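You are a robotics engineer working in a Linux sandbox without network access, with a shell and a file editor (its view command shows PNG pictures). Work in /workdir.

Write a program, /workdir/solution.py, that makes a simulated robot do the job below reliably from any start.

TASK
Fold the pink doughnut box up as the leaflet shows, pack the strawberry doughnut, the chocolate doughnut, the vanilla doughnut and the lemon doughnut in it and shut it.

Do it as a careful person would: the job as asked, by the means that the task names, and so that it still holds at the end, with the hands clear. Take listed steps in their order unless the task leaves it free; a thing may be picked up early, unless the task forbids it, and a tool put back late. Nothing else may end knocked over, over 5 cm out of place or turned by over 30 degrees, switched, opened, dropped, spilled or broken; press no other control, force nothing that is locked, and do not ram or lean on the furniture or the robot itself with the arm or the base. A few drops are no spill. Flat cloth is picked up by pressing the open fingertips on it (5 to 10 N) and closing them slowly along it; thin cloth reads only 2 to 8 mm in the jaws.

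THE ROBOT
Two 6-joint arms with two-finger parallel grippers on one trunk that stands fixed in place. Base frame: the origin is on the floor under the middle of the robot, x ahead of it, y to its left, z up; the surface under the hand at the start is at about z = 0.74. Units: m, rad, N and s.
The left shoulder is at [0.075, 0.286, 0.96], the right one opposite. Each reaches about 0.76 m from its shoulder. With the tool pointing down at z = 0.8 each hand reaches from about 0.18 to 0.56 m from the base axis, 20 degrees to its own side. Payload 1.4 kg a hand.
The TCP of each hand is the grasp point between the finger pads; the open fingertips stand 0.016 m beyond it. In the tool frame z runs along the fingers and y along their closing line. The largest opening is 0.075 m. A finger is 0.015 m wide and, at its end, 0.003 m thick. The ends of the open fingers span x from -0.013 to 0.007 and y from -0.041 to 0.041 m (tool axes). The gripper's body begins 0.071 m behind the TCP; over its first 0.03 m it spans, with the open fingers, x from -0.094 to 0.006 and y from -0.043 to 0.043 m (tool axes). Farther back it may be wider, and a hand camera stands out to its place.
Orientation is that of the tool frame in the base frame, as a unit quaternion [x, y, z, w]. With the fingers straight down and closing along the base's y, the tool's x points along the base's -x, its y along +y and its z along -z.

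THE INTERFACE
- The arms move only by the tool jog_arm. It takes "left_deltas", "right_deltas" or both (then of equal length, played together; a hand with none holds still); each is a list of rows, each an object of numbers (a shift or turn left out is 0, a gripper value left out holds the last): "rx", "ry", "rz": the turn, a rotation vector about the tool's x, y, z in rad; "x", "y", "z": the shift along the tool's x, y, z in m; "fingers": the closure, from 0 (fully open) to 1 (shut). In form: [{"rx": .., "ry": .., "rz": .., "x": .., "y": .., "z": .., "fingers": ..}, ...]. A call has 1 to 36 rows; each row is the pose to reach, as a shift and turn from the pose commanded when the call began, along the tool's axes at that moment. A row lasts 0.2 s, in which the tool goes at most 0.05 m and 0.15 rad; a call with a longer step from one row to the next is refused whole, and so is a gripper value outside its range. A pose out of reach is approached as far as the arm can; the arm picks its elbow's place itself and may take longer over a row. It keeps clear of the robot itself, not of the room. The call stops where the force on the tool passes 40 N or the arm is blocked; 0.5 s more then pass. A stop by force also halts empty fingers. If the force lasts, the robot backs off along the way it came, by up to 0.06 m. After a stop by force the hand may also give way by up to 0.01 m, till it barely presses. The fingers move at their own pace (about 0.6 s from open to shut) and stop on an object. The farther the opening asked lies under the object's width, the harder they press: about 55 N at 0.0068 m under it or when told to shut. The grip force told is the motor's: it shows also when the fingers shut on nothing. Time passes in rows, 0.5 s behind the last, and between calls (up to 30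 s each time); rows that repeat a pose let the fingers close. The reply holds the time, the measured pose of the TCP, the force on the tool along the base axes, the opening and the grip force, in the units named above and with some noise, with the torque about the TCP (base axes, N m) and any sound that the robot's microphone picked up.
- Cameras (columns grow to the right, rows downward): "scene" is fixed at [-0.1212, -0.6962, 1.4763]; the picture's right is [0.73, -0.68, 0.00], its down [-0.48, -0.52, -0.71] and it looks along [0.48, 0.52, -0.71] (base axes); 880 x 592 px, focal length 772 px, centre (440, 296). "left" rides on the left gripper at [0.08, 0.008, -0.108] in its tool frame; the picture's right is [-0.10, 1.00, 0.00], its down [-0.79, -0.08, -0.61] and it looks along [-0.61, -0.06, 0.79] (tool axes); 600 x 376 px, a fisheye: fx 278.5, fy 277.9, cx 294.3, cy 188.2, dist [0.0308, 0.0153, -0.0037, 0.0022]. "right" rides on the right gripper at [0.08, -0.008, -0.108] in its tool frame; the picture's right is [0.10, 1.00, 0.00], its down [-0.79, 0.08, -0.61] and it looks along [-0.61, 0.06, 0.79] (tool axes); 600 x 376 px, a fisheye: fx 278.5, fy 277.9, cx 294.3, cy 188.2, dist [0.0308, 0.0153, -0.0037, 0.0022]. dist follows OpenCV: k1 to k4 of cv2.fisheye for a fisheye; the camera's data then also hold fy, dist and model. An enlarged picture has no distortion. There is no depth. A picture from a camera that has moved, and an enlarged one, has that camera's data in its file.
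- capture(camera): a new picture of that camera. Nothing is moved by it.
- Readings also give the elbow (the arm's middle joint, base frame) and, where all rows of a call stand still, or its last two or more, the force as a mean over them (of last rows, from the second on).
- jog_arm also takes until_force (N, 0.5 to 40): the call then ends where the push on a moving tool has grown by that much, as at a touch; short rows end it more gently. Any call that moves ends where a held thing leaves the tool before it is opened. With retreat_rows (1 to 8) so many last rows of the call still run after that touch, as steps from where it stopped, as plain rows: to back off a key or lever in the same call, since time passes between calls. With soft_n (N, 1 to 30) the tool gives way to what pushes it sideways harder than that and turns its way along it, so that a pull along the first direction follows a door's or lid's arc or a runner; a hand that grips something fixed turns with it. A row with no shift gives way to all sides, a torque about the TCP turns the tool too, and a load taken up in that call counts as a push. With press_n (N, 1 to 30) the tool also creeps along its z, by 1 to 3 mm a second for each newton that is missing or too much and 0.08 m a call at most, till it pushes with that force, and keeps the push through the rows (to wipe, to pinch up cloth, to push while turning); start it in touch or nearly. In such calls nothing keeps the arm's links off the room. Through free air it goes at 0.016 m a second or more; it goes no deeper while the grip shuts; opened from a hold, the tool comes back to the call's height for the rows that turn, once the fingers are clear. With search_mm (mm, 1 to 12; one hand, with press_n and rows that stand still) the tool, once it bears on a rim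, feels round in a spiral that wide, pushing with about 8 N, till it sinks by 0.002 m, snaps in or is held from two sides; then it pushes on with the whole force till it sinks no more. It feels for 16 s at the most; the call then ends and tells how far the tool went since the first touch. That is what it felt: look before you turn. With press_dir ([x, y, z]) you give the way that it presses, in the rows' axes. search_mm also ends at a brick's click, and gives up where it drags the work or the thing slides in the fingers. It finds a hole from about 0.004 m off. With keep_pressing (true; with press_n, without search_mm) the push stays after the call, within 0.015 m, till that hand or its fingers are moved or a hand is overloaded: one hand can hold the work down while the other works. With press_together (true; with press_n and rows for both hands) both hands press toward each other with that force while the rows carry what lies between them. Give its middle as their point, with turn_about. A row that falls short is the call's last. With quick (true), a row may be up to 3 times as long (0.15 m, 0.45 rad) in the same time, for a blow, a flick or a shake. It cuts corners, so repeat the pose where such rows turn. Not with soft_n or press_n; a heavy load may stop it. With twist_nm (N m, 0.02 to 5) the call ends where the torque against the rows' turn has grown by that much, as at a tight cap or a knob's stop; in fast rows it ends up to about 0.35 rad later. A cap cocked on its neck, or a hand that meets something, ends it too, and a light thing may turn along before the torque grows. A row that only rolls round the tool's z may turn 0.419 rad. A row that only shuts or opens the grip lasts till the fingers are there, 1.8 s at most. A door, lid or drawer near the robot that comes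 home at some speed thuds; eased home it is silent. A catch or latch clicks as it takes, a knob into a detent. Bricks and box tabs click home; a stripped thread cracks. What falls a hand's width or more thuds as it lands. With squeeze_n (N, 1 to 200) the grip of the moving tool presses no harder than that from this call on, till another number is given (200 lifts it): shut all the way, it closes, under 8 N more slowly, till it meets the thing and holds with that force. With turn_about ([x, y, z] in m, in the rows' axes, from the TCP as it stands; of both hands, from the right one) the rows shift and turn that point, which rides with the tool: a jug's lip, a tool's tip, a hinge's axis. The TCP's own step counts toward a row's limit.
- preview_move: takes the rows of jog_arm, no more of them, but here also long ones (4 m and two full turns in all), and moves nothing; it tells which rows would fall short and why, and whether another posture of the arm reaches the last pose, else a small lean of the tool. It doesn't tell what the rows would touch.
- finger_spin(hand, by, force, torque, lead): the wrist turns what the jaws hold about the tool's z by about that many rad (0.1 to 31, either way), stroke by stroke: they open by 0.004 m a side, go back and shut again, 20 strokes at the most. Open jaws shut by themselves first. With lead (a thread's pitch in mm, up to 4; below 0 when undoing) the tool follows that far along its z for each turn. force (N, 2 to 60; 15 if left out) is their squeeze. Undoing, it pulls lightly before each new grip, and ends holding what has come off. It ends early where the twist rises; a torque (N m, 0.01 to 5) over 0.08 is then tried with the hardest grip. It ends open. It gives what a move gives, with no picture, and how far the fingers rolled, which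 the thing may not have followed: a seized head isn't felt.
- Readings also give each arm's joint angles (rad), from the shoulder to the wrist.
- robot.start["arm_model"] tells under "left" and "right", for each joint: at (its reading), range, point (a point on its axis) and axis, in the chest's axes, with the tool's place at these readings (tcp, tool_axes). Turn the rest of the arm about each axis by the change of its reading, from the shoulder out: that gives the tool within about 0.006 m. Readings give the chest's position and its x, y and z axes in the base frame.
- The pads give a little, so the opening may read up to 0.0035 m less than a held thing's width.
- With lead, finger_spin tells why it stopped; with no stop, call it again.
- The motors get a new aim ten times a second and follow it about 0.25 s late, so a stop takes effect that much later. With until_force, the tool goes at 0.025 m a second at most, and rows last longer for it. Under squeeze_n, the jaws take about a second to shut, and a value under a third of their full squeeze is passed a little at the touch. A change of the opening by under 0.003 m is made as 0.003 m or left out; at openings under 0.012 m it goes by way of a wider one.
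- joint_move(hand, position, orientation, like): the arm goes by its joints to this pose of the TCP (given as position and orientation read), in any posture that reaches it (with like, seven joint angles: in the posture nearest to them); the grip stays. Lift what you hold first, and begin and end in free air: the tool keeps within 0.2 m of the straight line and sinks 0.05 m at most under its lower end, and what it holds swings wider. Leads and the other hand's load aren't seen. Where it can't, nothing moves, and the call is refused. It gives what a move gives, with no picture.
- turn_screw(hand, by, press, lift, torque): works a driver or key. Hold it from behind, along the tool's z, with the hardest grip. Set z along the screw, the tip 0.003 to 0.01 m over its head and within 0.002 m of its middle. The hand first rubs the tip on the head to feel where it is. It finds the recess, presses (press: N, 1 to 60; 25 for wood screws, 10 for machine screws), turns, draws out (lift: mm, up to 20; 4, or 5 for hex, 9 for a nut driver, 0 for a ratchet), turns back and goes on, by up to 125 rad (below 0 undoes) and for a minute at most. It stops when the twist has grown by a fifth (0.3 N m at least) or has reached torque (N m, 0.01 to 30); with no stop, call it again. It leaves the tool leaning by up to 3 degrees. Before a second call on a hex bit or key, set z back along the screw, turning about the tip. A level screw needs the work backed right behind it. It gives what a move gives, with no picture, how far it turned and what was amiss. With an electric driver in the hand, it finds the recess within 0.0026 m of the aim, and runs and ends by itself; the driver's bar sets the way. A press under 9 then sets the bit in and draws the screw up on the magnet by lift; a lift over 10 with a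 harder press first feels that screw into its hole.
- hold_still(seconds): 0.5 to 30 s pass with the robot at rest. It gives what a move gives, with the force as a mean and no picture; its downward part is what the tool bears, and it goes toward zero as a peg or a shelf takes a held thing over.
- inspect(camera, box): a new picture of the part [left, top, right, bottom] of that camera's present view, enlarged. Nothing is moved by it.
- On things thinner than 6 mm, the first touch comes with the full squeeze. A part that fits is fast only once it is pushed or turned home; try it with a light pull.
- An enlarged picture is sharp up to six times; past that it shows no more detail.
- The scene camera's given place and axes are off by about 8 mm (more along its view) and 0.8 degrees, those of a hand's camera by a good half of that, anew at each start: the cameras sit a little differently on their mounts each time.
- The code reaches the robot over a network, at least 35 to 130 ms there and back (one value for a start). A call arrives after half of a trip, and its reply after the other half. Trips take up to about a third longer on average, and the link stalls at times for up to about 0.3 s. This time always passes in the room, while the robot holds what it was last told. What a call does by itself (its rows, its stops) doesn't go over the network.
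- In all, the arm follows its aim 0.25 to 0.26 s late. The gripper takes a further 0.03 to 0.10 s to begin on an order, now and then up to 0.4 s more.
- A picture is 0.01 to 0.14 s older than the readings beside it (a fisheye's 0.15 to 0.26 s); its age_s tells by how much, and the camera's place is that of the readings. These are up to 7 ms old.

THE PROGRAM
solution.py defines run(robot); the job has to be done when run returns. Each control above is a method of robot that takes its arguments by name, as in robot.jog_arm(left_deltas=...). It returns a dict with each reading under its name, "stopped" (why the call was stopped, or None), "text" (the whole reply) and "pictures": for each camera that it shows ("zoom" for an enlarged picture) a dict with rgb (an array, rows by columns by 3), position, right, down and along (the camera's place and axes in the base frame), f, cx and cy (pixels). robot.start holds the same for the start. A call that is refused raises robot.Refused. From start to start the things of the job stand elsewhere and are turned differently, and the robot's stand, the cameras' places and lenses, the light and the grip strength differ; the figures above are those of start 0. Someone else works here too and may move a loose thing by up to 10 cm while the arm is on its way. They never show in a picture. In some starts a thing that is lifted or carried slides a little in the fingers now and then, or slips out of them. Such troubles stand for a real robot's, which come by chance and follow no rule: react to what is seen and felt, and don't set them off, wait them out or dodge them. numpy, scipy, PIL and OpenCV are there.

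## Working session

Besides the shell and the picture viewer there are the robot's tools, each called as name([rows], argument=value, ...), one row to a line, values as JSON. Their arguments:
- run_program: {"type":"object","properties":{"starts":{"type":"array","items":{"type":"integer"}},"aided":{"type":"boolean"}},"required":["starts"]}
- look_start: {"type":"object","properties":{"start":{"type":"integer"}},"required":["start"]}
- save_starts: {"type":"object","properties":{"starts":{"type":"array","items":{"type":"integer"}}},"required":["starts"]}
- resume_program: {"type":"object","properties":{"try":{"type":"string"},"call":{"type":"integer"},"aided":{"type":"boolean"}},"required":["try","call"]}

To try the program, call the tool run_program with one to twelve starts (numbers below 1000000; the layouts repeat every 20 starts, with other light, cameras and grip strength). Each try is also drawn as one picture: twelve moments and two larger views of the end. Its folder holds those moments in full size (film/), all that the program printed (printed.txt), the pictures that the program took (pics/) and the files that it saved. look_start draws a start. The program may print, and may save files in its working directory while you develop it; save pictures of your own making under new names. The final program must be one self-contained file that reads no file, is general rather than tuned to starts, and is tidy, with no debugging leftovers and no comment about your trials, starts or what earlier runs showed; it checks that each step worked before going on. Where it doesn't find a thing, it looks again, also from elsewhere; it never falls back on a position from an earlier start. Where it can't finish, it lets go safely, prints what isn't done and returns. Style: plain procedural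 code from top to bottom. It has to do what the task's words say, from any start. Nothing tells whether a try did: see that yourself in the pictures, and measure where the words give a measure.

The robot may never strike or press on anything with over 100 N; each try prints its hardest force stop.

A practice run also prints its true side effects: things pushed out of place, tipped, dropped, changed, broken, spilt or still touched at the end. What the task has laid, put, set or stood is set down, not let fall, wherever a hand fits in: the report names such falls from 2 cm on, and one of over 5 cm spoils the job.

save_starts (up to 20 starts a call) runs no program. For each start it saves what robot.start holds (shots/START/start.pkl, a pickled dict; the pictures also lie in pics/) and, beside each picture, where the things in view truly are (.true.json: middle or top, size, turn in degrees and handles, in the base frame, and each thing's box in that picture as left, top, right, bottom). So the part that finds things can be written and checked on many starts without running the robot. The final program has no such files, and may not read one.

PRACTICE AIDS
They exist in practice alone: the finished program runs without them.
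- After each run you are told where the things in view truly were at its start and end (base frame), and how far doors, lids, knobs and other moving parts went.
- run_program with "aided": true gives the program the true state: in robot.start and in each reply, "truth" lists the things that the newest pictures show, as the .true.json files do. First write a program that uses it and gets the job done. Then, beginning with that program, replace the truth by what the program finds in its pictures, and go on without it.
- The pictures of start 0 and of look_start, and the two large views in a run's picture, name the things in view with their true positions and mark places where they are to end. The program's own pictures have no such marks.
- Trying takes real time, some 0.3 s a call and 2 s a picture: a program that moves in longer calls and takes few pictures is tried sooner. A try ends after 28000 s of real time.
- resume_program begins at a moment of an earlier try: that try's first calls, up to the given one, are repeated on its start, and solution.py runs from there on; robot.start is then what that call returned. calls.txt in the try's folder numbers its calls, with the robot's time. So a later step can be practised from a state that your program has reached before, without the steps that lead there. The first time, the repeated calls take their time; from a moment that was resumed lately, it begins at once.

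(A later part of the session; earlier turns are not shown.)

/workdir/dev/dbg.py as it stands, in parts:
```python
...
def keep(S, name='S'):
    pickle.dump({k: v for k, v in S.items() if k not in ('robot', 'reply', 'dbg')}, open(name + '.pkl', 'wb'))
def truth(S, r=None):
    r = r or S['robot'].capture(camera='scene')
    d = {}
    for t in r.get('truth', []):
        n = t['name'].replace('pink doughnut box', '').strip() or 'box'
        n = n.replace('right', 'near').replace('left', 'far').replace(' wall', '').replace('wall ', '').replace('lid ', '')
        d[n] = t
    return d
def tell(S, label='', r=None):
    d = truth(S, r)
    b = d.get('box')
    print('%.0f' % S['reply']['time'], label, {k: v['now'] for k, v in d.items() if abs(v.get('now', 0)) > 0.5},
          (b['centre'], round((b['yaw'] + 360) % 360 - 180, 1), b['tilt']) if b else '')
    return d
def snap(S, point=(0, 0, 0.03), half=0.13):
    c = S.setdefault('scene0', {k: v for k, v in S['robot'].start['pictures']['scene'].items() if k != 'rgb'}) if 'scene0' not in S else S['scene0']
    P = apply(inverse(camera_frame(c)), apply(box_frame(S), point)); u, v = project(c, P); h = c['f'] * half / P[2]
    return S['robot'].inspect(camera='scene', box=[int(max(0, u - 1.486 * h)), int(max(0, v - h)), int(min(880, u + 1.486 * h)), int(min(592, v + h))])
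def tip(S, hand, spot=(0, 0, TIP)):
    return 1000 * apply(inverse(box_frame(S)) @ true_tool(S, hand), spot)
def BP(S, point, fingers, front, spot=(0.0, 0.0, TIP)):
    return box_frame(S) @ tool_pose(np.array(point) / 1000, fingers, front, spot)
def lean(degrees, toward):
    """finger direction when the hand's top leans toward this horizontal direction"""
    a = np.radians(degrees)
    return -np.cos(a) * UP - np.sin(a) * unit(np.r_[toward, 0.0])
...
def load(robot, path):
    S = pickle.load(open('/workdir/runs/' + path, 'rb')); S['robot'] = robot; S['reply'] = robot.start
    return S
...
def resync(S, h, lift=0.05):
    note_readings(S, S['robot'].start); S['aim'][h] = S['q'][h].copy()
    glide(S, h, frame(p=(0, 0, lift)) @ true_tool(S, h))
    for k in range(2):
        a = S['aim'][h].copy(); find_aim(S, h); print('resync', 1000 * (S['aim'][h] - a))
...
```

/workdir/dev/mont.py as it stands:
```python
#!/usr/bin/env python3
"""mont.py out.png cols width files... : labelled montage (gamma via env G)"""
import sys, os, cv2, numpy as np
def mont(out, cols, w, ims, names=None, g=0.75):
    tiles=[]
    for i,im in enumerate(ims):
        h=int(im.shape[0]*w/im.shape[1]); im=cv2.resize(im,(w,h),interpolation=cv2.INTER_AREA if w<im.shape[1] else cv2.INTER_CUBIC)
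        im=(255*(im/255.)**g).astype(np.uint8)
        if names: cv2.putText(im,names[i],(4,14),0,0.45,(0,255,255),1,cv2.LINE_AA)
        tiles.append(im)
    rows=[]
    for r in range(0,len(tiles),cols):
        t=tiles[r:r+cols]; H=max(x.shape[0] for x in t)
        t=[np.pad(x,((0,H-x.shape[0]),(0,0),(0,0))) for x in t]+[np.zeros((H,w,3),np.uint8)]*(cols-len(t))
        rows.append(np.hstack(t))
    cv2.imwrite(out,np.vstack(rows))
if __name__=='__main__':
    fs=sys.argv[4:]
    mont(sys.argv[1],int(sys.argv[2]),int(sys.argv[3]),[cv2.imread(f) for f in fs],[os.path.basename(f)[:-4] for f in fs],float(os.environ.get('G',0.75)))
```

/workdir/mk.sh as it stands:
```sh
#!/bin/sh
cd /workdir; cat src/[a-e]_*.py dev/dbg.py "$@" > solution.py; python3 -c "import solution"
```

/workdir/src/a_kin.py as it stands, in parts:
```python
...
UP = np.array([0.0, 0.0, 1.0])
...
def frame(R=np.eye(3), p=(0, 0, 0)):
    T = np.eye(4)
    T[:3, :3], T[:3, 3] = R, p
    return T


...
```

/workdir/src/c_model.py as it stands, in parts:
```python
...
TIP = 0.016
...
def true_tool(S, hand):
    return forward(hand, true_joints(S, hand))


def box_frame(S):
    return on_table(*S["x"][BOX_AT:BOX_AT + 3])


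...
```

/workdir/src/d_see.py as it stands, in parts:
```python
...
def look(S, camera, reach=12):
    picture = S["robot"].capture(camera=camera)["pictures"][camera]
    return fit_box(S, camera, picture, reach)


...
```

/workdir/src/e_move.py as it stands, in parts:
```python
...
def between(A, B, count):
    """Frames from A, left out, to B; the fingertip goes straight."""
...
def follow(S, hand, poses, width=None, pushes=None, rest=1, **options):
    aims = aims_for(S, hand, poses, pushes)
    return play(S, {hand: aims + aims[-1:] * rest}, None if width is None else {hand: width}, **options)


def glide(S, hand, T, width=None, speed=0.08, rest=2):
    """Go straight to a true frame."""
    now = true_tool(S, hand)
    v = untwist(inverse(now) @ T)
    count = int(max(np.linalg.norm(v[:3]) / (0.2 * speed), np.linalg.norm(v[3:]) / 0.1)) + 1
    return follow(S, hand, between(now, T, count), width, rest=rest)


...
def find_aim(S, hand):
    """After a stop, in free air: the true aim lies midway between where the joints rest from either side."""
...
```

resume_program(try="010_start2", call=46, aided=true)

```text
start 2: the program ran to its end; ended at 113 s after 25 calls; force stops 0; side effects: doughnut box is still touched; picture: runs/016_start2/film.png
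truly, at the start (base frame, m): pink doughnut box middle [0.439, -0.141, 0.741], turned 176.0 degrees; strawberry doughnut middle [0.399, 0.247, 0.755], turned 175.0 degrees; pink doughnut box inside top [0.439, -0.143, 0.743], turned 176.0 degrees; chocolate doughnut middle [0.392, 0.162, 0.755], turned -114.0 degrees; vanilla doughnut middle [0.484, 0.241, 0.754], turned -44.0 degrees; lemon doughnut middle [0.477, 0.156, 0.755], turned 25.0 degrees; pink doughnut box right side middle [0.324, -0.133, 0.741], turned to 0.0 degrees (shut 90.0, open 0.0); doughnut tray middle [0.438, 0.201, 0.745], turned -94.0 degrees; pink doughnut box right front ear middle [0.333, -0.01, 0.741], turned to -0.0 degrees (shut 90.0, open 0.0); pink doughnut box right back ear middle [0.315, -0.252, 0.741], turned to 0.0 degrees (shut 90.0, open 0.0); pink doughnut box inner wall middle [0.452, 0.034, 0.741], turned to 0.0 degrees (shut 90.0, open 0.0); pink doughnut box front wall middle [0.448, -0.021, 0.741], turned to -0.0 degrees (shut 90.0, open 0.0); pink doughnut box wall top middle [0.45, 0.007, 0.741], turned to 0.0 degrees (shut 90.0, open 0.0); pink doughnut box back wall middle [0.43, -0.261, 0.741], turned to 0.0 degrees (shut 90.0, open 0.0); pink doughnut box left side middle [0.555, -0.149, 0.741], turned to 0.0 degrees (shut 90.0, open 0.0); pink doughnut box right lid wing middle [0.316, -0.372, 0.741], turned to 0.0 degrees (shut 90.0, open 0.0)
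truly, at the end (base frame, m): pink doughnut box middle [0.429, -0.139, 0.742], turned 177.0 degrees; strawberry doughnut middle [0.399, 0.247, 0.755], turned 175.0 degrees; pink doughnut box inside top [0.429, -0.141, 0.743], turned 177.0 degrees; chocolate doughnut middle [0.392, 0.162, 0.755], turned -114.0 degrees; vanilla doughnut middle [0.484, 0.241, 0.754], turned -44.0 degrees; lemon doughnut middle [0.477, 0.156, 0.755], turned 25.0 degrees; pink doughnut box right side middle [0.314, -0.134, 0.746], turned to 10.9 degrees (shut 90.0, open 0.0); pink doughnut box front wall middle [0.434, -0.019, 0.742], turned to 0.0 degrees (shut 90.0, open 0.0); pink doughnut box wall top middle [0.436, 0.009, 0.742], turned to -0.0 degrees (shut 90.0, open 0.0); pink doughnut box right back ear middle [0.308, -0.254, 0.746], turned to 0.0 degrees (shut 90.0, open 0.0); pink doughnut box inner wall middle [0.437, 0.036, 0.742], turned to -0.0 degrees (shut 90.0, open 0.0); pink doughnut box left front ear middle [0.55, -0.023, 0.742], turned to 0.1 degrees (shut 90.0, open 0.0); pink doughnut box left side middle [0.544, -0.145, 0.742], turned to 0.0 degrees (shut 90.0, open 0.0); pink doughnut box right front ear middle [0.32, -0.012, 0.746], turned to 0.0 degrees (shut 90.0, open 0.0); pink doughnut box back wall middle [0.423, -0.26, 0.741], turned to -0.0 degrees (shut 90.0, open 0.0); pink doughnut box left back ear middle [0.538, -0.265, 0.742], turned to 0.0 degrees (shut 90.0, open 0.0)
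truly, parts that move: pink doughnut box right side turns from 90 (shut) to 0 (open) degrees: 0 at the start, 0 to 16 on the way, 10.9 at the end; pink doughnut box right front ear turns from 90 (shut) to 0 (open) degrees: -0 at the start, -0 to -0 on the way, 0 at the end; pink doughnut box right back ear turns from 90 (shut) to 0 (open) degrees: 0 at the start, 0 to 0 on the way, 0 at the end; pink doughnut box inner wall turns from 90 (shut) to 0 (open) degrees: 0 at the start, 0 to 0 on the way, -0 at the end; pink doughnut box front wall turns from 90 (shut) to 0 (open) degrees: -0 at the start, -0 to 0.1 on the way, 0 at the end; pink doughnut box wall top turns from 90 (shut) to 0 (open) degrees: 0 at the start, 0 to 0 on the way, -0 at the end; pink doughnut box back wall turns from 90 (shut) to 0 (open) degrees: 0 at the start, 0 to 0 on the way, -0 at the end; pink doughnut box left side turns from 90 (shut) to 0 (open) degrees: 0 at the start, 0 to 0 on the way, 0 at the end
resync [  0.7 -33.2   7.4 -39.2   9.   -6.1]
resync [-4.7  7.6 -6.2  5.3 -0.3  3.5]
0.8771929824561403 8.562724548268465
83  {'near side': 9.0} ([0.428, -0.139, 0.742], -3.0, 0)
holder [17.4 53.   0.6] [-3.2, 4.8, 23.3]
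down [-152.5  -21.2    2.9] [1.6, -0.1, 2.5] [  5.4  21.2   4.9 -12.2  -7.4  11.5] 9.0 [0.428, -0.139]
(-138, 2) [-138.3  -19.8    2. ] [-2.6, -1.3, 1.5] [ -5.8  16.2 -16.7  18.5  12.    9.3] 9.0 [0.428, -0.139]
(-132, 10) [-137.5  -21.6    7.4] [-1.8, 0.4, -3.3] [-10.  -17.9 -21.1  10.4   6.5  13.1] 11.0 [0.428, -0.139]
(-124, 18) [-136.3  -22.3   12.7] [-1.5, 0.5, -4.7] [-14.1 -23.3 -23.3  -3.7 -15.6  22.7] 16.0 [0.428, -0.139]
(-112, 26) [-114.1  -20.9   24.8] [-0.3, -0.1, -2.7] [ -6.4 -17.1 -15.9  10.2 -14.    8.9] 10.9 [0.428, -0.139]
(-100, 32) [-106.4  -22.4   32.8] [-3.8, -1.7, 0.5] [ -9.   26.1 -27.2   1.6   8.9  10. ] 10.9 [0.428, -0.139]
(-88, 34) [-121.4  -20.2   34.5] [-3.7, -1.1, 0.6] [ -9.8  23.6 -24.5  12.4  13.4  18.2] 10.9 [0.428, -0.139]
(-112, 34) [-143.7  -19.6   34.1] [3.6, 1.4, -1.3] [  5.1 -13.2   7.4  -9.4   8.8  -4. ] 10.9 [0.428, -0.139]
stopped: stopped in row 4 (right hand): the arm was blocked; the commanded pose is now the measured one
(-76, 34) [-146.4  -23.3   38.9] [3.0, 1.0, -1.9] [0. 0. 0. 0. 0. 0.] 10.9 [0.428, -0.139]
stopped: stopped in row 2 (left hand): the arm was blocked (hand on something outside); the commanded pose is now the measured one
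(-66, 30) [-145.9  -21.7   41.2] [1.3, -0.1, 0.2] [0. 0. 0. 0. 0. 0.] 10.9 [0.429, -0.139]
(-80, 32) [-139.2  -20.9   41.1] [-4.1, -1.0, 1.1] [ -5.   23.7 -28.5  29.5  17.4  14.3] 10.9 [0.429, -0.139]
(-105, 34) [-142.   -25.5   34.3] [3.6, 1.9, -2.6] [  55.8 -103.8  119.1 -160.9 -100.8  -59.3] 10.9 [0.429, -0.139]
107 free {'near side': 10.9} ([0.429, -0.139, 0.742], -3.0, 0)
```

```bash
cd /workdir
cat > dev/exp12.py <<'E'
R0 = 47.4
def edge(theta):
    t = np.radians(theta)
    return np.array([R0 * np.cos(t) + 1.5 * np.sin(t), 1.5 + R0 * np.sin(t) - 1.5 * np.cos(t)])
def pose(S, s, a, phi, w, z=3):
    f = lean(phi, (-s, 0)); y = np.cross(f, (0, -1, 0))
    return BP(S, (s * (91.5 - a), 0, z), f, (0, -1, 0), (0, -s * np.sign(y[0]) * w / 2000, TIP))
def chord(a, theta):
    d = edge(theta) - (-a, 3)
    return np.degrees(np.arctan2(d[1], d[0])), np.hypot(*d)
def run(robot):
    S = load(robot, '007_start2/S.pkl'); h = 'right'; s = -1; N = 28; IN = -s * box_frame(S)[:3, 0]
    a = 20
    glide(S, h, frame(p=(0, 0, 0.06)) @ pose(S, s, a, -2.5, 74), 0.074); look(S, h); tell(S)
    def report(label):
        w = S['width'][h]; d = truth(S, S['reply']); a, b = sorted([tip(S, h, (0, k * w / 2, TIP))[::2] for k in (1, -1)], key=lambda p: -p[0])
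        print(label, 'w %.1f' % (w * 1000), S['reply'][h + '_gripper_force'], a, b, S['reply'][h + '_wrist_force'], d['near side']['now'], d['box']['centre'][:2])
    T = pose(S, s, a - 2, -2.5, 74)
    follow(S, h, between(true_tool(S, h), T, 6) + [T] * 2, pushes=[np.zeros(3)] * 6 + [-4 * UP, -10 * UP]); report('down')
    T = pose(S, s, a - 2, -2.5, 65)
    follow(S, h, [T] * 7, 0.0, pushes=[-10 * UP] * 2 + [-N * UP] * 3 + [-N * UP + 7 * IN] * 2, squeeze_n=16); report('shut')
    last = 0
    for th in (10, 20, 30, 40, 47):
        follow(S, h, [pose(S, s, a - 2, *chord(a - 2, t)) for t in np.linspace(last, th, 4)[1:]], pushes=[-N * UP + 7 * IN] * 3); last = th; report(th)
    phi, w = chord(a - 2, th)
    follow(S, h, [pose(S, s, a - 2, phi, w)] * 2, pushes=[-16 * UP] * 2)
    follow(S, h, [pose(S, s, a - 2, phi, 74)] * 3, 0.074, pushes=[-8 * UP, -2 * UP, 0 * UP], squeeze_n=200); report('open')
    follow(S, h, [pose(S, s, 10, p, 74, 6) for p in np.linspace(phi, -2, 6)] + [pose(S, s, 10, -2, 74)] * 2, pushes=[0 * UP] * 6 + [-6 * UP, -16 * UP]); report('again'); keep(S)
    for w, phi in ((50, 0), (44, 8), (36, 12), (24, 8), (12, 2), (1, 0)):
        follow(S, h, [pose(S, s, 10 if w > 12 else 4, phi, w)] * 3, w / 1000, pushes=[-16 * UP] * 3); report((w, phi))
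    snap(S, (s * 0.09, 0, 0.02), 0.08)
    follow(S, h, [pose(S, s, 1.5, p, 3) for p in (5, 10, 15, 18, 18)], pushes=[-6 * UP] * 5); report('over')
    follow(S, h, [pose(S, s, 1.5, 10, 3, 12)] * 3, 0.04); report('open'); tell(S, '', robot.hold_still(seconds=8)); keep(S, 'S2')
E
./mk.sh dev/exp12.py
```

```text
(no output)
```

resume_program(try="007_start2", call=19, aided=true)

```text
start 2: the program ran to its end; ended at 79 s after 23 calls; force stops 0; side effects: none; picture: runs/017_start2/film.png
truly, at the start (base frame, m): pink doughnut box middle [0.439, -0.141, 0.741], turned 176.0 degrees; strawberry doughnut middle [0.399, 0.247, 0.755], turned 175.0 degrees; pink doughnut box inside top [0.439, -0.143, 0.743], turned 176.0 degrees; chocolate doughnut middle [0.392, 0.162, 0.755], turned -114.0 degrees; vanilla doughnut middle [0.484, 0.241, 0.754], turned -44.0 degrees; lemon doughnut middle [0.477, 0.156, 0.755], turned 25.0 degrees; pink doughnut box right side middle [0.324, -0.133, 0.741], turned to 0.0 degrees (shut 90.0, open 0.0); doughnut tray middle [0.438, 0.201, 0.745], turned -94.0 degrees; pink doughnut box right front ear middle [0.333, -0.01, 0.741], turned to -0.0 degrees (shut 90.0, open 0.0); pink doughnut box right back ear middle [0.315, -0.252, 0.741], turned to 0.0 degrees (shut 90.0, open 0.0); pink doughnut box inner wall middle [0.452, 0.034, 0.741], turned to 0.0 degrees (shut 90.0, open 0.0); pink doughnut box front wall middle [0.448, -0.021, 0.741], turned to -0.0 degrees (shut 90.0, open 0.0); pink doughnut box wall top middle [0.45, 0.007, 0.741], turned to 0.0 degrees (shut 90.0, open 0.0); pink doughnut box back wall middle [0.43, -0.261, 0.741], turned to 0.0 degrees (shut 90.0, open 0.0); pink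 doughnut box left side middle [0.555, -0.149, 0.741], turned to 0.0 degrees (shut 90.0, open 0.0); pink doughnut box right lid wing middle [0.316, -0.372, 0.741], turned to 0.0 degrees (shut 90.0, open 0.0)
truly, at the end (base frame, m): pink doughnut box middle [0.435, -0.144, 0.742], turned 176.0 degrees; strawberry doughnut middle [0.399, 0.247, 0.755], turned 175.0 degrees; pink doughnut box inside top [0.435, -0.145, 0.743], turned 176.0 degrees; chocolate doughnut middle [0.392, 0.162, 0.755], turned -114.0 degrees; vanilla doughnut middle [0.484, 0.241, 0.754], turned -44.0 degrees; lemon doughnut middle [0.477, 0.156, 0.755], turned 25.0 degrees; pink doughnut box right side middle [0.32, -0.135, 0.745], turned to 7.6 degrees (shut 90.0, open 0.0); pink doughnut box right front ear middle [0.33, -0.013, 0.745], turned to 0.0 degrees (shut 90.0, open 0.0); pink doughnut box right back ear middle [0.311, -0.255, 0.745], turned to 0.0 degrees (shut 90.0, open 0.0); pink doughnut box front wall middle [0.445, -0.023, 0.742], turned to 0.1 degrees (shut 90.0, open 0.0); pink doughnut box back wall middle [0.426, -0.264, 0.742], turned to 0.0 degrees (shut 90.0, open 0.0); pink doughnut box wall top middle [0.447, 0.004, 0.742], turned to -0.0 degrees (shut 90.0, open 0.0); pink doughnut box inner wall middle [0.449, 0.031, 0.742], turned to -0.0 degrees (shut 90.0, open 0.0); pink doughnut box left side middle [0.551, -0.153, 0.742], turned to 0.0 degrees (shut 90.0, open 0.0); pink doughnut box left front ear middle [0.56, -0.031, 0.742], turned to 0.0 degrees (shut 90.0, open 0.0); pink doughnut box left back ear middle [0.541, -0.272, 0.742], turned to 0.0 degrees (shut 90.0, open 0.0)
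truly, parts that move: pink doughnut box right side turns from 90 (shut) to 0 (open) degrees: 0 at the start, 0 to 19.9 on the way, 7.6 at the end; pink doughnut box right front ear turns from 90 (shut) to 0 (open) degrees: -0 at the start, -0 to -0 on the way, 0 at the end; pink doughnut box right back ear turns from 90 (shut) to 0 (open) degrees: 0 at the start, 0 to 0 on the way, 0 at the end; pink doughnut box inner wall turns from 90 (shut) to 0 (open) degrees: 0 at the start, 0 to 0 on the way, -0 at the end; pink doughnut box front wall turns from 90 (shut) to 0 (open) degrees: -0 at the start, -0 to 0.1 on the way, 0.1 at the end; pink doughnut box wall top turns from 90 (shut) to 0 (open) degrees: 0 at the start, 0 to 0 on the way, -0 at the end; pink doughnut box back wall turns from 90 (shut) to 0 (open) degrees: 0 at the start, 0 to 0 on the way, 0 at the end; pink doughnut box left side turns from 90 (shut) to 0 (open) degrees: 0 at the start, 0 to 0 on the way, 0 at the end
38  {} ([0.439, -0.141, 0.741], -4.0, 0)
down w 74.2 0.1 [-77.9   2.1] [-152.    -0.4] [-0.1, 0.9, 14.7] 0.0 [0.439, -0.141]
shut w 61.7 13.6 [-78.9   1.1] [-140.6   -0.7] [-9.0, 2.5, 24.5] 0.5 [0.438, -0.141]
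10 w 61.4 14.7 [-78.3   1.3] [-139.5    7. ] [-8.0, 3.5, 21.9] 9.9 [0.438, -0.141]
20 w 60.6 14.2 [-77.6   1.6] [-136.7   14.9] [-6.8, 4.1, 20.8] 19.9 [0.438, -0.141]
30 w 46.0 0.0 [-89.5   1.6] [-132.    19.1] [-2.3, 4.6, 18.5] 14.2 [0.439, -0.141]
40 w 15.5 0.1 [-90.8   1.6] [-104.5    8.7] [-4.2, 3.2, 14.4] 9.9 [0.438, -0.141]
47 w 0.0 0.1 [-91.7   1. ] [-91.7   1. ] [-2.2, 3.0, 13.7] 9.9 [0.438, -0.141]
open w 73.6 0.1 [-89.1   4.6] [-149.2   47.1] [3.4, 1.1, -1.2] 9.9 [0.438, -0.142]
again w 73.2 0.0 [-98.9   2.1] [-172.1    3. ] [-2.9, 1.6, 21.2] 5.1 [0.438, -0.142]
(50, 0) w 49.8 0.0 [-99.2   1.8] [-148.9    4.7] [-5.8, 0.1, 18.9] 4.6 [0.438, -0.142]
(44, 8) w 43.5 0.1 [-99.6   2.3] [-142.2   11.1] [-3.7, 1.4, 15.6] 4.6 [0.437, -0.141]
(36, 12) w 35.9 0.1 [-101.1    2.3] [-135.7   12.1] [-3.2, 0.9, 14.5] 4.9 [0.435, -0.141]
(24, 8) w 23.5 0.1 [-102.5    2.6] [-125.4    7.9] [1.4, 2.8, 14.2] 5.4 [0.433, -0.14]
(12, 2) w 12.3 0.1 [-104.5    2.4] [-116.7    3.6] [1.8, 1.9, 15.4] 4.8 [0.432, -0.14]
(1, 0) w 0.0 36.5 [-106.7    2.5] [-106.7    2.5] [0.2, 3.7, 15.8] 3.8 [0.429, -0.14]
over w 0.0 35.7 [-107.3    3.6] [-107.3    3.6] [-5.7, -1.6, 4.2] 6.7 [0.429, -0.14]
open w 40.0 0.2 [-71.9   7.4] [-111.3   14.7] [3.8, 1.0, -0.9] 7.6 [0.435, -0.144]
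70  {'near side': 7.6} ([0.435, -0.144, 0.742], -4.0, 0)
```

```bash
cd /workdir && python3 - <<'E'
s=open('dev/exp12.py').read()
i=s.index('    last = 0\n')
s=s[:i]+'''    keep(S); last = 0; best = 0
    for th in (8, 16, 19, 22, 24, 26, 28, 30, 33, 36, 40, 45):
        follow(S, h, [pose(S, s, a - 2, *chord(a - 2, t)) for t in np.linspace(last, th, 3)[1:]], pushes=[-N * UP + 7 * IN] * 2, rest=0); last = th; report(th)
        if th in (8, 22, 26): robot.inspect(camera='right', box=[150, 90, 450, 260])
        now = truth(S, S['reply'])['near side']['now']
        if now < best: break
        best = now
    robot.inspect(camera='right', box=[150, 90, 450, 260])
'''
s=s.replace('N = 28','N = 33').replace('squeeze_n=16','squeeze_n=14')
open('dev/exp13.py','w').write(s)
E
./mk.sh dev/exp13.py
```

```text
(no output)
```

resume_program(try="007_start2", call=19, aided=true)

```text
start 2: the program ran to its end; ended at 56 s after 19 calls; force stops 0; side effects: doughnut box is still touched; picture: runs/018_start2/film.png
truly, at the start (base frame, m): pink doughnut box middle [0.439, -0.141, 0.741], turned 176.0 degrees; strawberry doughnut middle [0.399, 0.247, 0.755], turned 175.0 degrees; pink doughnut box inside top [0.439, -0.143, 0.743], turned 176.0 degrees; chocolate doughnut middle [0.392, 0.162, 0.755], turned -114.0 degrees; vanilla doughnut middle [0.484, 0.241, 0.754], turned -44.0 degrees; lemon doughnut middle [0.477, 0.156, 0.755], turned 25.0 degrees; pink doughnut box right side middle [0.324, -0.133, 0.741], turned to 0.0 degrees (shut 90.0, open 0.0); doughnut tray middle [0.438, 0.201, 0.745], turned -94.0 degrees; pink doughnut box right front ear middle [0.333, -0.01, 0.741], turned to -0.0 degrees (shut 90.0, open 0.0); pink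 doughnut box right back ear middle [0.315, -0.252, 0.741], turned to 0.0 degrees (shut 90.0, open 0.0); pink doughnut box inner wall middle [0.452, 0.034, 0.741], turned to 0.0 degrees (shut 90.0, open 0.0); pink doughnut box front wall middle [0.448, -0.021, 0.741], turned to -0.0 degrees (shut 90.0, open 0.0); pink doughnut box wall top middle [0.45, 0.007, 0.741], turned to 0.0 degrees (shut 90.0, open 0.0); pink doughnut box back wall middle [0.43, -0.261, 0.741], turned to 0.0 degrees (shut 90.0, open 0.0); pink doughnut box left side middle [0.555, -0.149, 0.741], turned to 0.0 degrees (shut 90.0, open 0.0); pink doughnut box right lid wing middle [0.316, -0.372, 0.741], turned to 0.0 degrees (shut 90.0, open 0.0)
truly, at the end (base frame, m): pink doughnut box middle [0.439, -0.141, 0.741], turned 176.0 degrees; strawberry doughnut middle [0.399, 0.247, 0.755], turned 175.0 degrees; pink doughnut box inside top [0.438, -0.142, 0.743], turned 176.0 degrees; chocolate doughnut middle [0.392, 0.162, 0.755], turned -114.0 degrees; vanilla doughnut middle [0.484, 0.241, 0.754], turned -44.0 degrees; lemon doughnut middle [0.477, 0.156, 0.755], turned 25.0 degrees; pink doughnut box right side middle [0.324, -0.133, 0.747], turned to 13.0 degrees (shut 90.0, open 0.0); pink doughnut box right back ear middle [0.316, -0.253, 0.747], turned to 0.0 degrees (shut 90.0, open 0.0); pink doughnut box right front ear middle [0.332, -0.011, 0.747], turned to 0.0 degrees (shut 90.0, open 0.0); pink doughnut box back wall middle [0.431, -0.261, 0.741], turned to 0.0 degrees (shut 90.0, open 0.0); pink doughnut box front wall middle [0.446, -0.02, 0.742], turned to 0.0 degrees (shut 90.0, open 0.0); pink doughnut box wall top middle [0.448, 0.007, 0.742], turned to -0.0 degrees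 (shut 90.0, open 0.0); pink doughnut box inner wall middle [0.45, 0.034, 0.742], turned to -0.0 degrees (shut 90.0, open 0.0); pink doughnut box left side middle [0.554, -0.148, 0.742], turned to 0.0 degrees (shut 90.0, open 0.0); pink doughnut box right lid wing middle [0.317, -0.373, 0.742], turned to 0.0 degrees (shut 90.0, open 0.0); pink doughnut box left back ear middle [0.546, -0.268, 0.742], turned to 0.0 degrees (shut 90.0, open 0.0)
truly, parts that move: pink doughnut box right side turns from 90 (shut) to 0 (open) degrees: 0 at the start, 0 to 31.9 on the way, 13 at the end; pink doughnut box right front ear turns from 90 (shut) to 0 (open) degrees: -0 at the start, -0 to -0 on the way, 0 at the end; pink doughnut box right back ear turns from 90 (shut) to 0 (open) degrees: 0 at the start, 0 to 0 on the way, 0 at the end; pink doughnut box inner wall turns from 90 (shut) to 0 (open) degrees: 0 at the start, 0 to 0 on the way, -0 at the end; pink doughnut box front wall turns from 90 (shut) to 0 (open) degrees: -0 at the start, -0 to -0 on the way, 0 at the end; pink doughnut box wall top turns from 90 (shut) to 0 (open) degrees: 0 at the start, 0 to 0 on the way, -0 at the end; pink doughnut box back wall turns from 90 (shut) to 0 (open) degrees: 0 at the start, 0 to 0 on the way, 0 at the end; pink doughnut box left side turns from 90 (shut) to 0 (open) degrees: 0 at the start, 0 to 0 on the way, 0 at the end
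38  {} ([0.439, -0.141, 0.741], -4.0, 0)
down w 74.2 0.1 [-77.    2.2] [-151.2   -0.2] [-0.2, 1.4, 15.2] 0.0 [0.439, -0.141]
shut w 62.1 13.8 [-79.8  -0.5] [-141.8   -2.2] [-8.8, 1.7, 29.1] 0.4 [0.438, -0.141]
8 w 62.0 12.4 [-78.5   1.1] [-140.4    4.3] [-7.9, 3.4, 27.0] 6.8 [0.438, -0.141]
16 w 61.5 9.4 [-77.7   1.1] [-138.4   10.8] [-7.1, 4.8, 26.5] 15.1 [0.438, -0.141]
19 w 61.2 8.4 [-77.5   1.1] [-137.5   13.4] [-6.9, 4.5, 25.6] 18.4 [0.438, -0.141]
22 w 60.8 14.1 [-77.5   1.2] [-136.6   15.8] [-7.0, 4.2, 24.4] 21.6 [0.438, -0.141]
24 w 60.6 13.0 [-77.3   1.3] [-135.7   17.4] [-6.1, 4.6, 25.1] 23.6 [0.438, -0.141]
26 w 60.4 11.2 [-77.2   1.3] [-134.9   18.8] [-5.4, 4.5, 24.2] 25.5 [0.438, -0.141]
28 w 60.1 10.2 [-77.    1.2] [-134.    20.3] [-6.6, 3.9, 24.2] 27.6 [0.438, -0.141]
30 w 60.0 9.2 [-76.8   1.4] [-133.2   21.8] [-5.5, 3.9, 24.0] 29.3 [0.438, -0.141]
33 w 58.6 9.5 [-77.8   1.3] [-132.    23.5] [-5.4, 4.8, 22.8] 31.9 [0.438, -0.141]
36 w 44.5 0.1 [-80.7   1.2] [-121.1   19.8] [-3.0, 3.6, 21.1] 13.0 [0.439, -0.141]
```

```bash
cd /workdir && G=0.6 python3 dev/mont.py pics/a.png 2 600 $(ls runs/018_start2/pics/*zoom.png | tail -4)
```

```text
(no output)
```

View /workdir/pics/a.png

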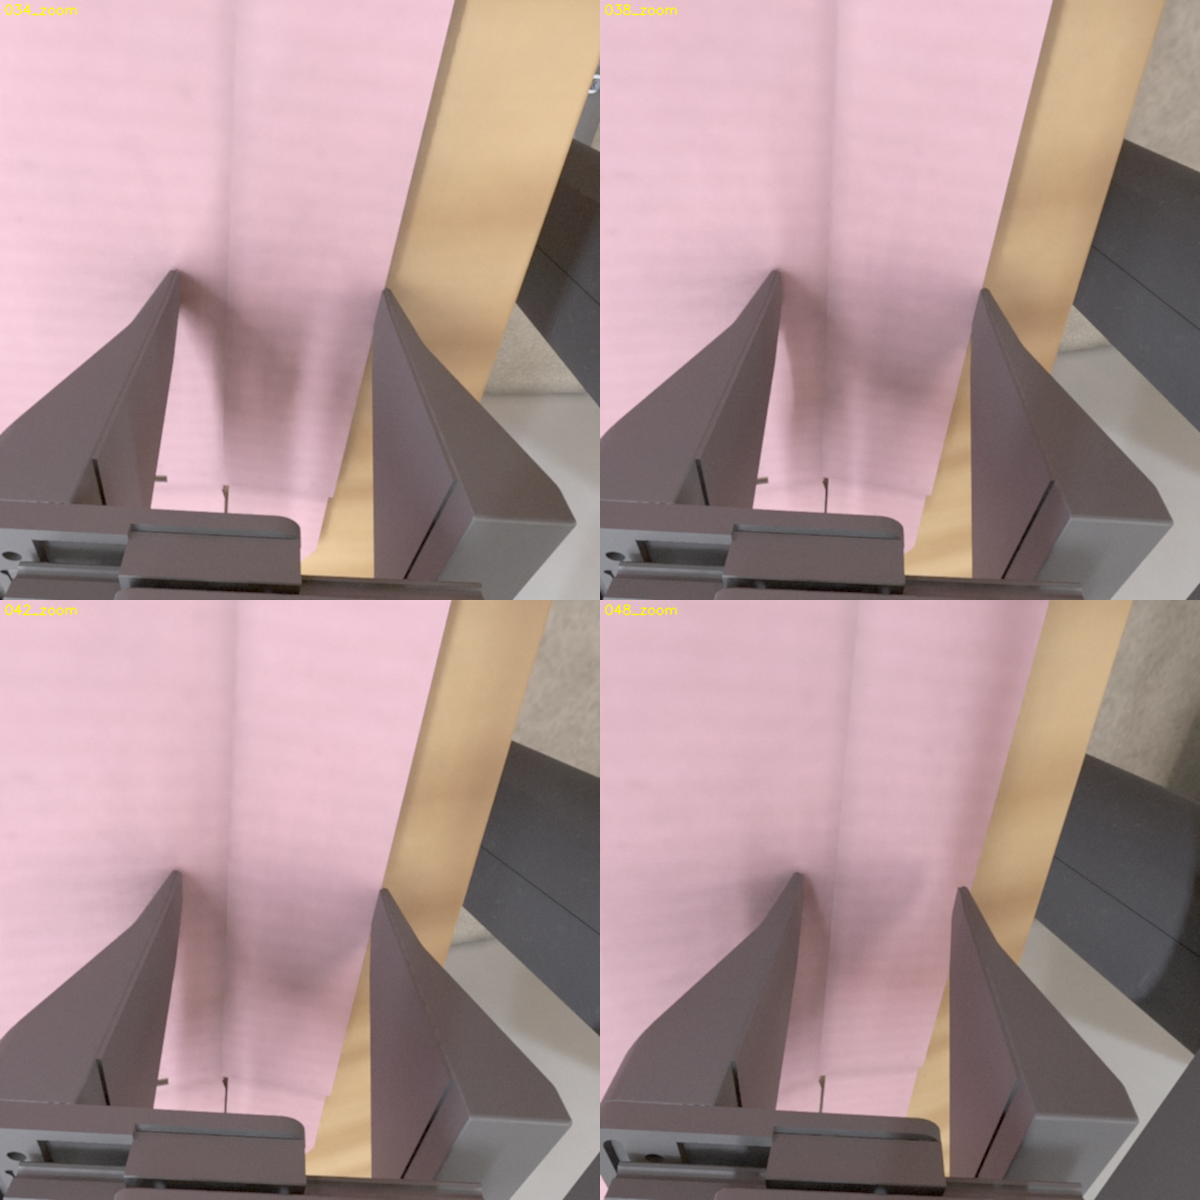

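```bash
cd /workdir
python3 - <<'E'
s=open('dev/exp12.py').read()
i=s.index('    a = 20\n')
s=s[:i]+'''    N = 31
    def report(label):
        w = S['width'][h]; d = truth(S, S['reply']); a, b = sorted([tip(S, h, (0, k * w / 2, TIP))[::2] for k in (1, -1)], key=lambda p: -p[0])
        print(label, 'w %.1f' % (w * 1000), S['reply'][h + '_gripper_force'], a, b, S['reply'][h + '_wrist_force'], d['near side']['now'], d['box']['centre'][:2])
        return d['near side']['now']
    def land(a, phi, w):
        T = pose(S, s, a, phi, w)
        glide(S, h, frame(p=(0, 0, 0.012)) @ T, w / 1000)
        follow(S, h, between(true_tool(S, h), T, 2) + [T] * 2, pushes=[np.zeros(3)] * 2 + [-4 * UP, -10 * UP]); report('down')
    glide(S, h, frame(p=(0, 0, 0.06)) @ pose(S, s, 14, -2.5, 70), 0.070); look(S, h); tell(S)
    land(14, -2.5, 70)
    a = 6
    follow(S, h, [pose(S, s, 14, -2.5, 61)] * 3 + [pose(S, s, a, -3, 53)] * 4, np.array([61, 61, 61, 57, 54, 51, 51]) / 1000, pushes=[-10 * UP, -20 * UP] + [-N * UP] * 3 + [-N * UP + 7 * IN] * 2); report('shut')
    last = 0
    for th in (12, 24, 32, 38):
        follow(S, h, [pose(S, s, a, *chord(a, t)) for t in np.linspace(last, th, 4)[1:]], pushes=[-N * UP + 7 * IN] * 3); last = th; report(th)
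    phi, w = chord(a, th)
    follow(S, h, [pose(S, s, a, *chord(a, t)) for t in (32, 26, 20)], pushes=[-N * UP + 7 * IN, -N * UP + 4 * IN, -20 * UP]); report('back')
    phi, w = chord(a, 20)
    follow(S, h, [pose(S, s, a, phi, w)] * 2 + [pose(S, s, a, phi, 66, 10)] * 2, 0.066, pushes=[-8 * UP] + [0 * UP] * 3); rest = report('open')
    if rest < 8: return
    keep(S)
    land(24, -2.5, 74)
    a = 24; last = rest; rows = []
    w0 = chord(a, rest)[1]
    follow(S, h, [pose(S, s, a, -2.5, w0)] * 3, (w0 - 2) / 1000, pushes=[-20 * UP + 4 * IN] * 3); report('shut')
    for k, phi in enumerate((8, 16, 24, 32)):
        w = w0 - 3 - 3.5 * (k + 1)
        follow(S, h, [pose(S, s, a - 2 * k, p, w + 2) for p in (phi - 4, phi)], w / 1000, pushes=[-20 * UP + 4 * IN] * 2); report(phi)
    follow(S, h, [pose(S, s, 16, phi, w)] * 2 + [pose(S, s, 16, phi - 8, 70, 10)] * 2, 0.070, pushes=[-8 * UP] + [0 * UP] * 3); rest = report('open')
    land(12, -2.5, 66); keep(S, 'S2')
    for w, phi in ((46, 0), (38, 5), (30, 8), (20, 6), (10, 2), (0, 0)):
        follow(S, h, [pose(S, s, 12 if w > 25 else 6 if w > 5 else 2, phi, w)] * 3, w / 1000, pushes=[-14 * UP] * 3); report((w, phi))
    snap(S, (s * 0.09, 0, 0.02), 0.08)
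    follow(S, h, [pose(S, s, 1.5, p, 3) for p in (5, 10, 15, 20, 20)], pushes=[-6 * UP] * 5); report('over')
    follow(S, h, [pose(S, s, 1.5, 10, 3, 12)] * 3, 0.04); report('open'); tell(S, '', robot.hold_still(seconds=8)); keep(S, 'S3')
'''
open('dev/exp14.py','w').write(s)
E
./mk.sh dev/exp14.py
```

```text
(no output)
```

resume_program(try="007_start2", call=19, aided=true)

```text
start 2: the program ran to its end; ended at 88 s after 32 calls; force stops 1, the hardest at 120 N; side effects: doughnut box right side is still touched; picture: runs/019_start2/film.png
truly, at the start (base frame, m): pink doughnut box middle [0.439, -0.141, 0.741], turned 176.0 degrees; strawberry doughnut middle [0.399, 0.247, 0.755], turned 175.0 degrees; pink doughnut box inside top [0.439, -0.143, 0.743], turned 176.0 degrees; chocolate doughnut middle [0.392, 0.162, 0.755], turned -114.0 degrees; vanilla doughnut middle [0.484, 0.241, 0.754], turned -44.0 degrees; lemon doughnut middle [0.477, 0.156, 0.755], turned 25.0 degrees; pink doughnut box right side middle [0.324, -0.133, 0.741], turned to 0.0 degrees (shut 90.0, open 0.0); doughnut tray middle [0.438, 0.201, 0.745], turned -94.0 degrees; pink doughnut box right front ear middle [0.333, -0.01, 0.741], turned to -0.0 degrees (shut 90.0, open 0.0); pink doughnut box right back ear middle [0.315, -0.252, 0.741], turned to 0.0 degrees (shut 90.0, open 0.0); pink doughnut box inner wall middle [0.452, 0.034, 0.741], turned to 0.0 degrees (shut 90.0, open 0.0); pink doughnut box front wall middle [0.448, -0.021, 0.741], turned to -0.0 degrees (shut 90.0, open 0.0); pink doughnut box wall top middle [0.45, 0.007, 0.741], turned to 0.0 degrees (shut 90.0, open 0.0); pink doughnut box back wall middle [0.43, -0.261, 0.741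], turned to 0.0 degrees (shut 90.0, open 0.0); pink doughnut box left side middle [0.555, -0.149, 0.741], turned to 0.0 degrees (shut 90.0, open 0.0); pink doughnut box right lid wing middle [0.316, -0.372, 0.741], turned to 0.0 degrees (shut 90.0, open 0.0)
truly, at the end (base frame, m): pink doughnut box middle [0.453, -0.144, 0.742], turned 175.0 degrees; strawberry doughnut middle [0.399, 0.247, 0.755], turned 175.0 degrees; pink doughnut box inside top [0.453, -0.145, 0.743], turned 175.0 degrees; chocolate doughnut middle [0.392, 0.162, 0.755], turned -114.0 degrees; vanilla doughnut middle [0.484, 0.241, 0.754], turned -44.0 degrees; lemon doughnut middle [0.477, 0.156, 0.755], turned 25.0 degrees; pink doughnut box right side middle [0.35, -0.135, 0.762], turned to 59.3 degrees (shut 90.0, open 0.0); pink doughnut box right back ear middle [0.339, -0.254, 0.762], turned to 0.0 degrees (shut 90.0, open 0.0); pink doughnut box right front ear middle [0.36, -0.013, 0.762], turned to -0.0 degrees (shut 90.0, open 0.0); pink doughnut box back wall middle [0.443, -0.264, 0.742], turned to -0.0 degrees (shut 90.0, open 0.0); pink doughnut box front wall middle [0.463, -0.023, 0.742], turned to 0.0 degrees (shut 90.0, open 0.0); pink doughnut box wall top middle [0.466, 0.004, 0.742], turned to -0.0 degrees (shut 90.0, open 0.0); pink doughnut box inner wall middle [0.468, 0.031, 0.742], turned to -0.0 degrees (shut 90.0, open 0.0); pink doughnut box left side middle [0.568, -0.154, 0.742], turned to 0.0 degrees (shut 90.0, open 0.0); pink doughnut box right lid wing middle [0.327, -0.373, 0.742], turned to 0.1 degrees (shut 90.0, open 0.0); pink doughnut box left back ear middle [0.558, -0.273, 0.742], turned to 0.1 degrees (shut 90.0, open 0.0)
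truly, parts that move: pink doughnut box right side turns from 90 (shut) to 0 (open) degrees: 0 at the start, 0 to 106.3 on the way, 59.3 at the end; pink doughnut box right front ear turns from 90 (shut) to 0 (open) degrees: -0 at the start, -0 to -0 on the way, -0 at the end; pink doughnut box right back ear turns from 90 (shut) to 0 (open) degrees: 0 at the start, 0 to 0 on the way, 0 at the end; pink doughnut box inner wall turns from 90 (shut) to 0 (open) degrees: 0 at the start, 0 to 0 on the way, -0 at the end; pink doughnut box front wall turns from 90 (shut) to 0 (open) degrees: -0 at the start, -0 to 0.3 on the way, 0 at the end; pink doughnut box wall top turns from 90 (shut) to 0 (open) degrees: 0 at the start, 0 to 0 on the way, -0 at the end; pink doughnut box back wall turns from 90 (shut) to 0 (open) degrees: 0 at the start, 0 to 0.1 on the way, -0 at the end; pink doughnut box left side turns from 90 (shut) to 0 (open) degrees: 0 at the start, 0 to 0.1 on the way, 0 at the end
38  {} ([0.439, -0.141, 0.741], -4.0, 0)
down w 70.2 0.1 [-80.6   2.2] [-150.8   -0.2] [-1.2, 0.8, 11.9] 0.0 [0.439, -0.141]
shut w 53.4 14.3 [-89.3   1.8] [-142.7   -0.7] [-3.2, 2.4, 22.1] -0.0 [0.437, -0.141]
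12 w 52.9 11.5 [-88.2   1.4] [-140.7    8.3] [-7.0, 4.3, 24.0] 11.7 [0.437, -0.141]
24 w 52.0 7.6 [-87.4   1.5] [-136.5   18.5] [-5.7, 4.6, 22.0] 24.9 [0.437, -0.14]
32 w 49.5 0.1 [-87.    1.2] [-131.2   23.3] [-4.6, 4.1, 21.1] 9.4 [0.437, -0.14]
38 w 49.4 0.0 [-86.9   1.2] [-128.7   27.3] [-3.9, 4.0, 20.7] 9.4 [0.437, -0.141]
back w 50.2 0.1 [-89.    2.4] [-137.5   15.5] [3.1, 2.6, 14.9] 9.4 [0.437, -0.141]
open w 66.2 0.1 [-90.8  10.2] [-154.6   28. ] [4.0, 1.3, -1.3] 9.4 [0.437, -0.141]
down w 74.1 0.0 [-70.    2.3] [-144.    -0.4] [1.0, 0.4, 13.0] 9.1 [0.437, -0.141]
shut w 70.6 7.6 [-71.3   1.6] [-141.8   -1. ] [-7.6, 2.1, 21.1] 9.1 [0.437, -0.141]
8 w 65.0 2.6 [-73.1   1.6] [-137.4   11.5] [-7.0, 3.3, 16.7] 25.5 [0.439, -0.141]
16 w 61.4 2.2 [-74.3   1.8] [-133.    19.6] [-6.2, 2.7, 14.8] 33.7 [0.44, -0.141]
24 w 56.6 0.1 [-75.9   2. ] [-127.1   26. ] [-3.9, 2.0, 15.0] 12.2 [0.443, -0.142]
32 w 52.9 0.1 [-76.1   1.8] [-120.5   30.5] [-3.5, 3.3, 14.7] 12.2 [0.443, -0.142]
open w 69.8 0.1 [-76.3   8.2] [-139.9   36.9] [3.4, 1.9, -1.4] 12.2 [0.443, -0.142]
down w 65.8 0.1 [-82.9   2.2] [-148.7   -0.3] [-0.6, 1.4, 12.3] 12.2 [0.443, -0.142]
(46, 0) w 46.7 4.4 [-90.    1.8] [-136.6    3.4] [-5.0, 1.4, 15.4] 17.5 [0.441, -0.141]
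(38, 5) w 40.5 14.2 [-93.6   3.6] [-133.7    9.1] [-5.2, 0.9, 15.5] 24.6 [0.443, -0.141]
(30, 8) w 34.1 20.4 [-97.2   6.8] [-130.5   13.9] [-4.7, 2.9, 17.9] 31.8 [0.444, -0.142]
(20, 6) w 26.7 33.4 [-101.8   11.9] [-128.1   16.6] [-0.9, 4.6, 17.7] 35.2 [0.444, -0.142]
(10, 2) w 18.6 47.1 [-105.3   17.6] [-123.8   19.9] [-2.3, 1.5, 21.7] 40.5 [0.445, -0.143]
(0, 0) w 18.6 47.2 [-106.    16.7] [-124.5   18.7] [-5.1, 3.2, 28.8] 39.5 [0.445, -0.143]
over w 2.1 51.3 [-75.4  35.1] [-77.4  35.8] [0.8, 0.5, 19.7] 106.3 [0.445, -0.143]
stopped: stopped in row 2 (right hand): the force on the tool passed its limit at 120 N (the readings are from after the stop); the commanded pose is now the measured one
open w 36.0 0.1 [-80.2   4.3] [-113.8   17.2] [-2.9, -0.7, -0.3] 59.7 [0.452, -0.144]
80  {'near side': 59.3} ([0.453, -0.144, 0.742], -5.0, 0)
```

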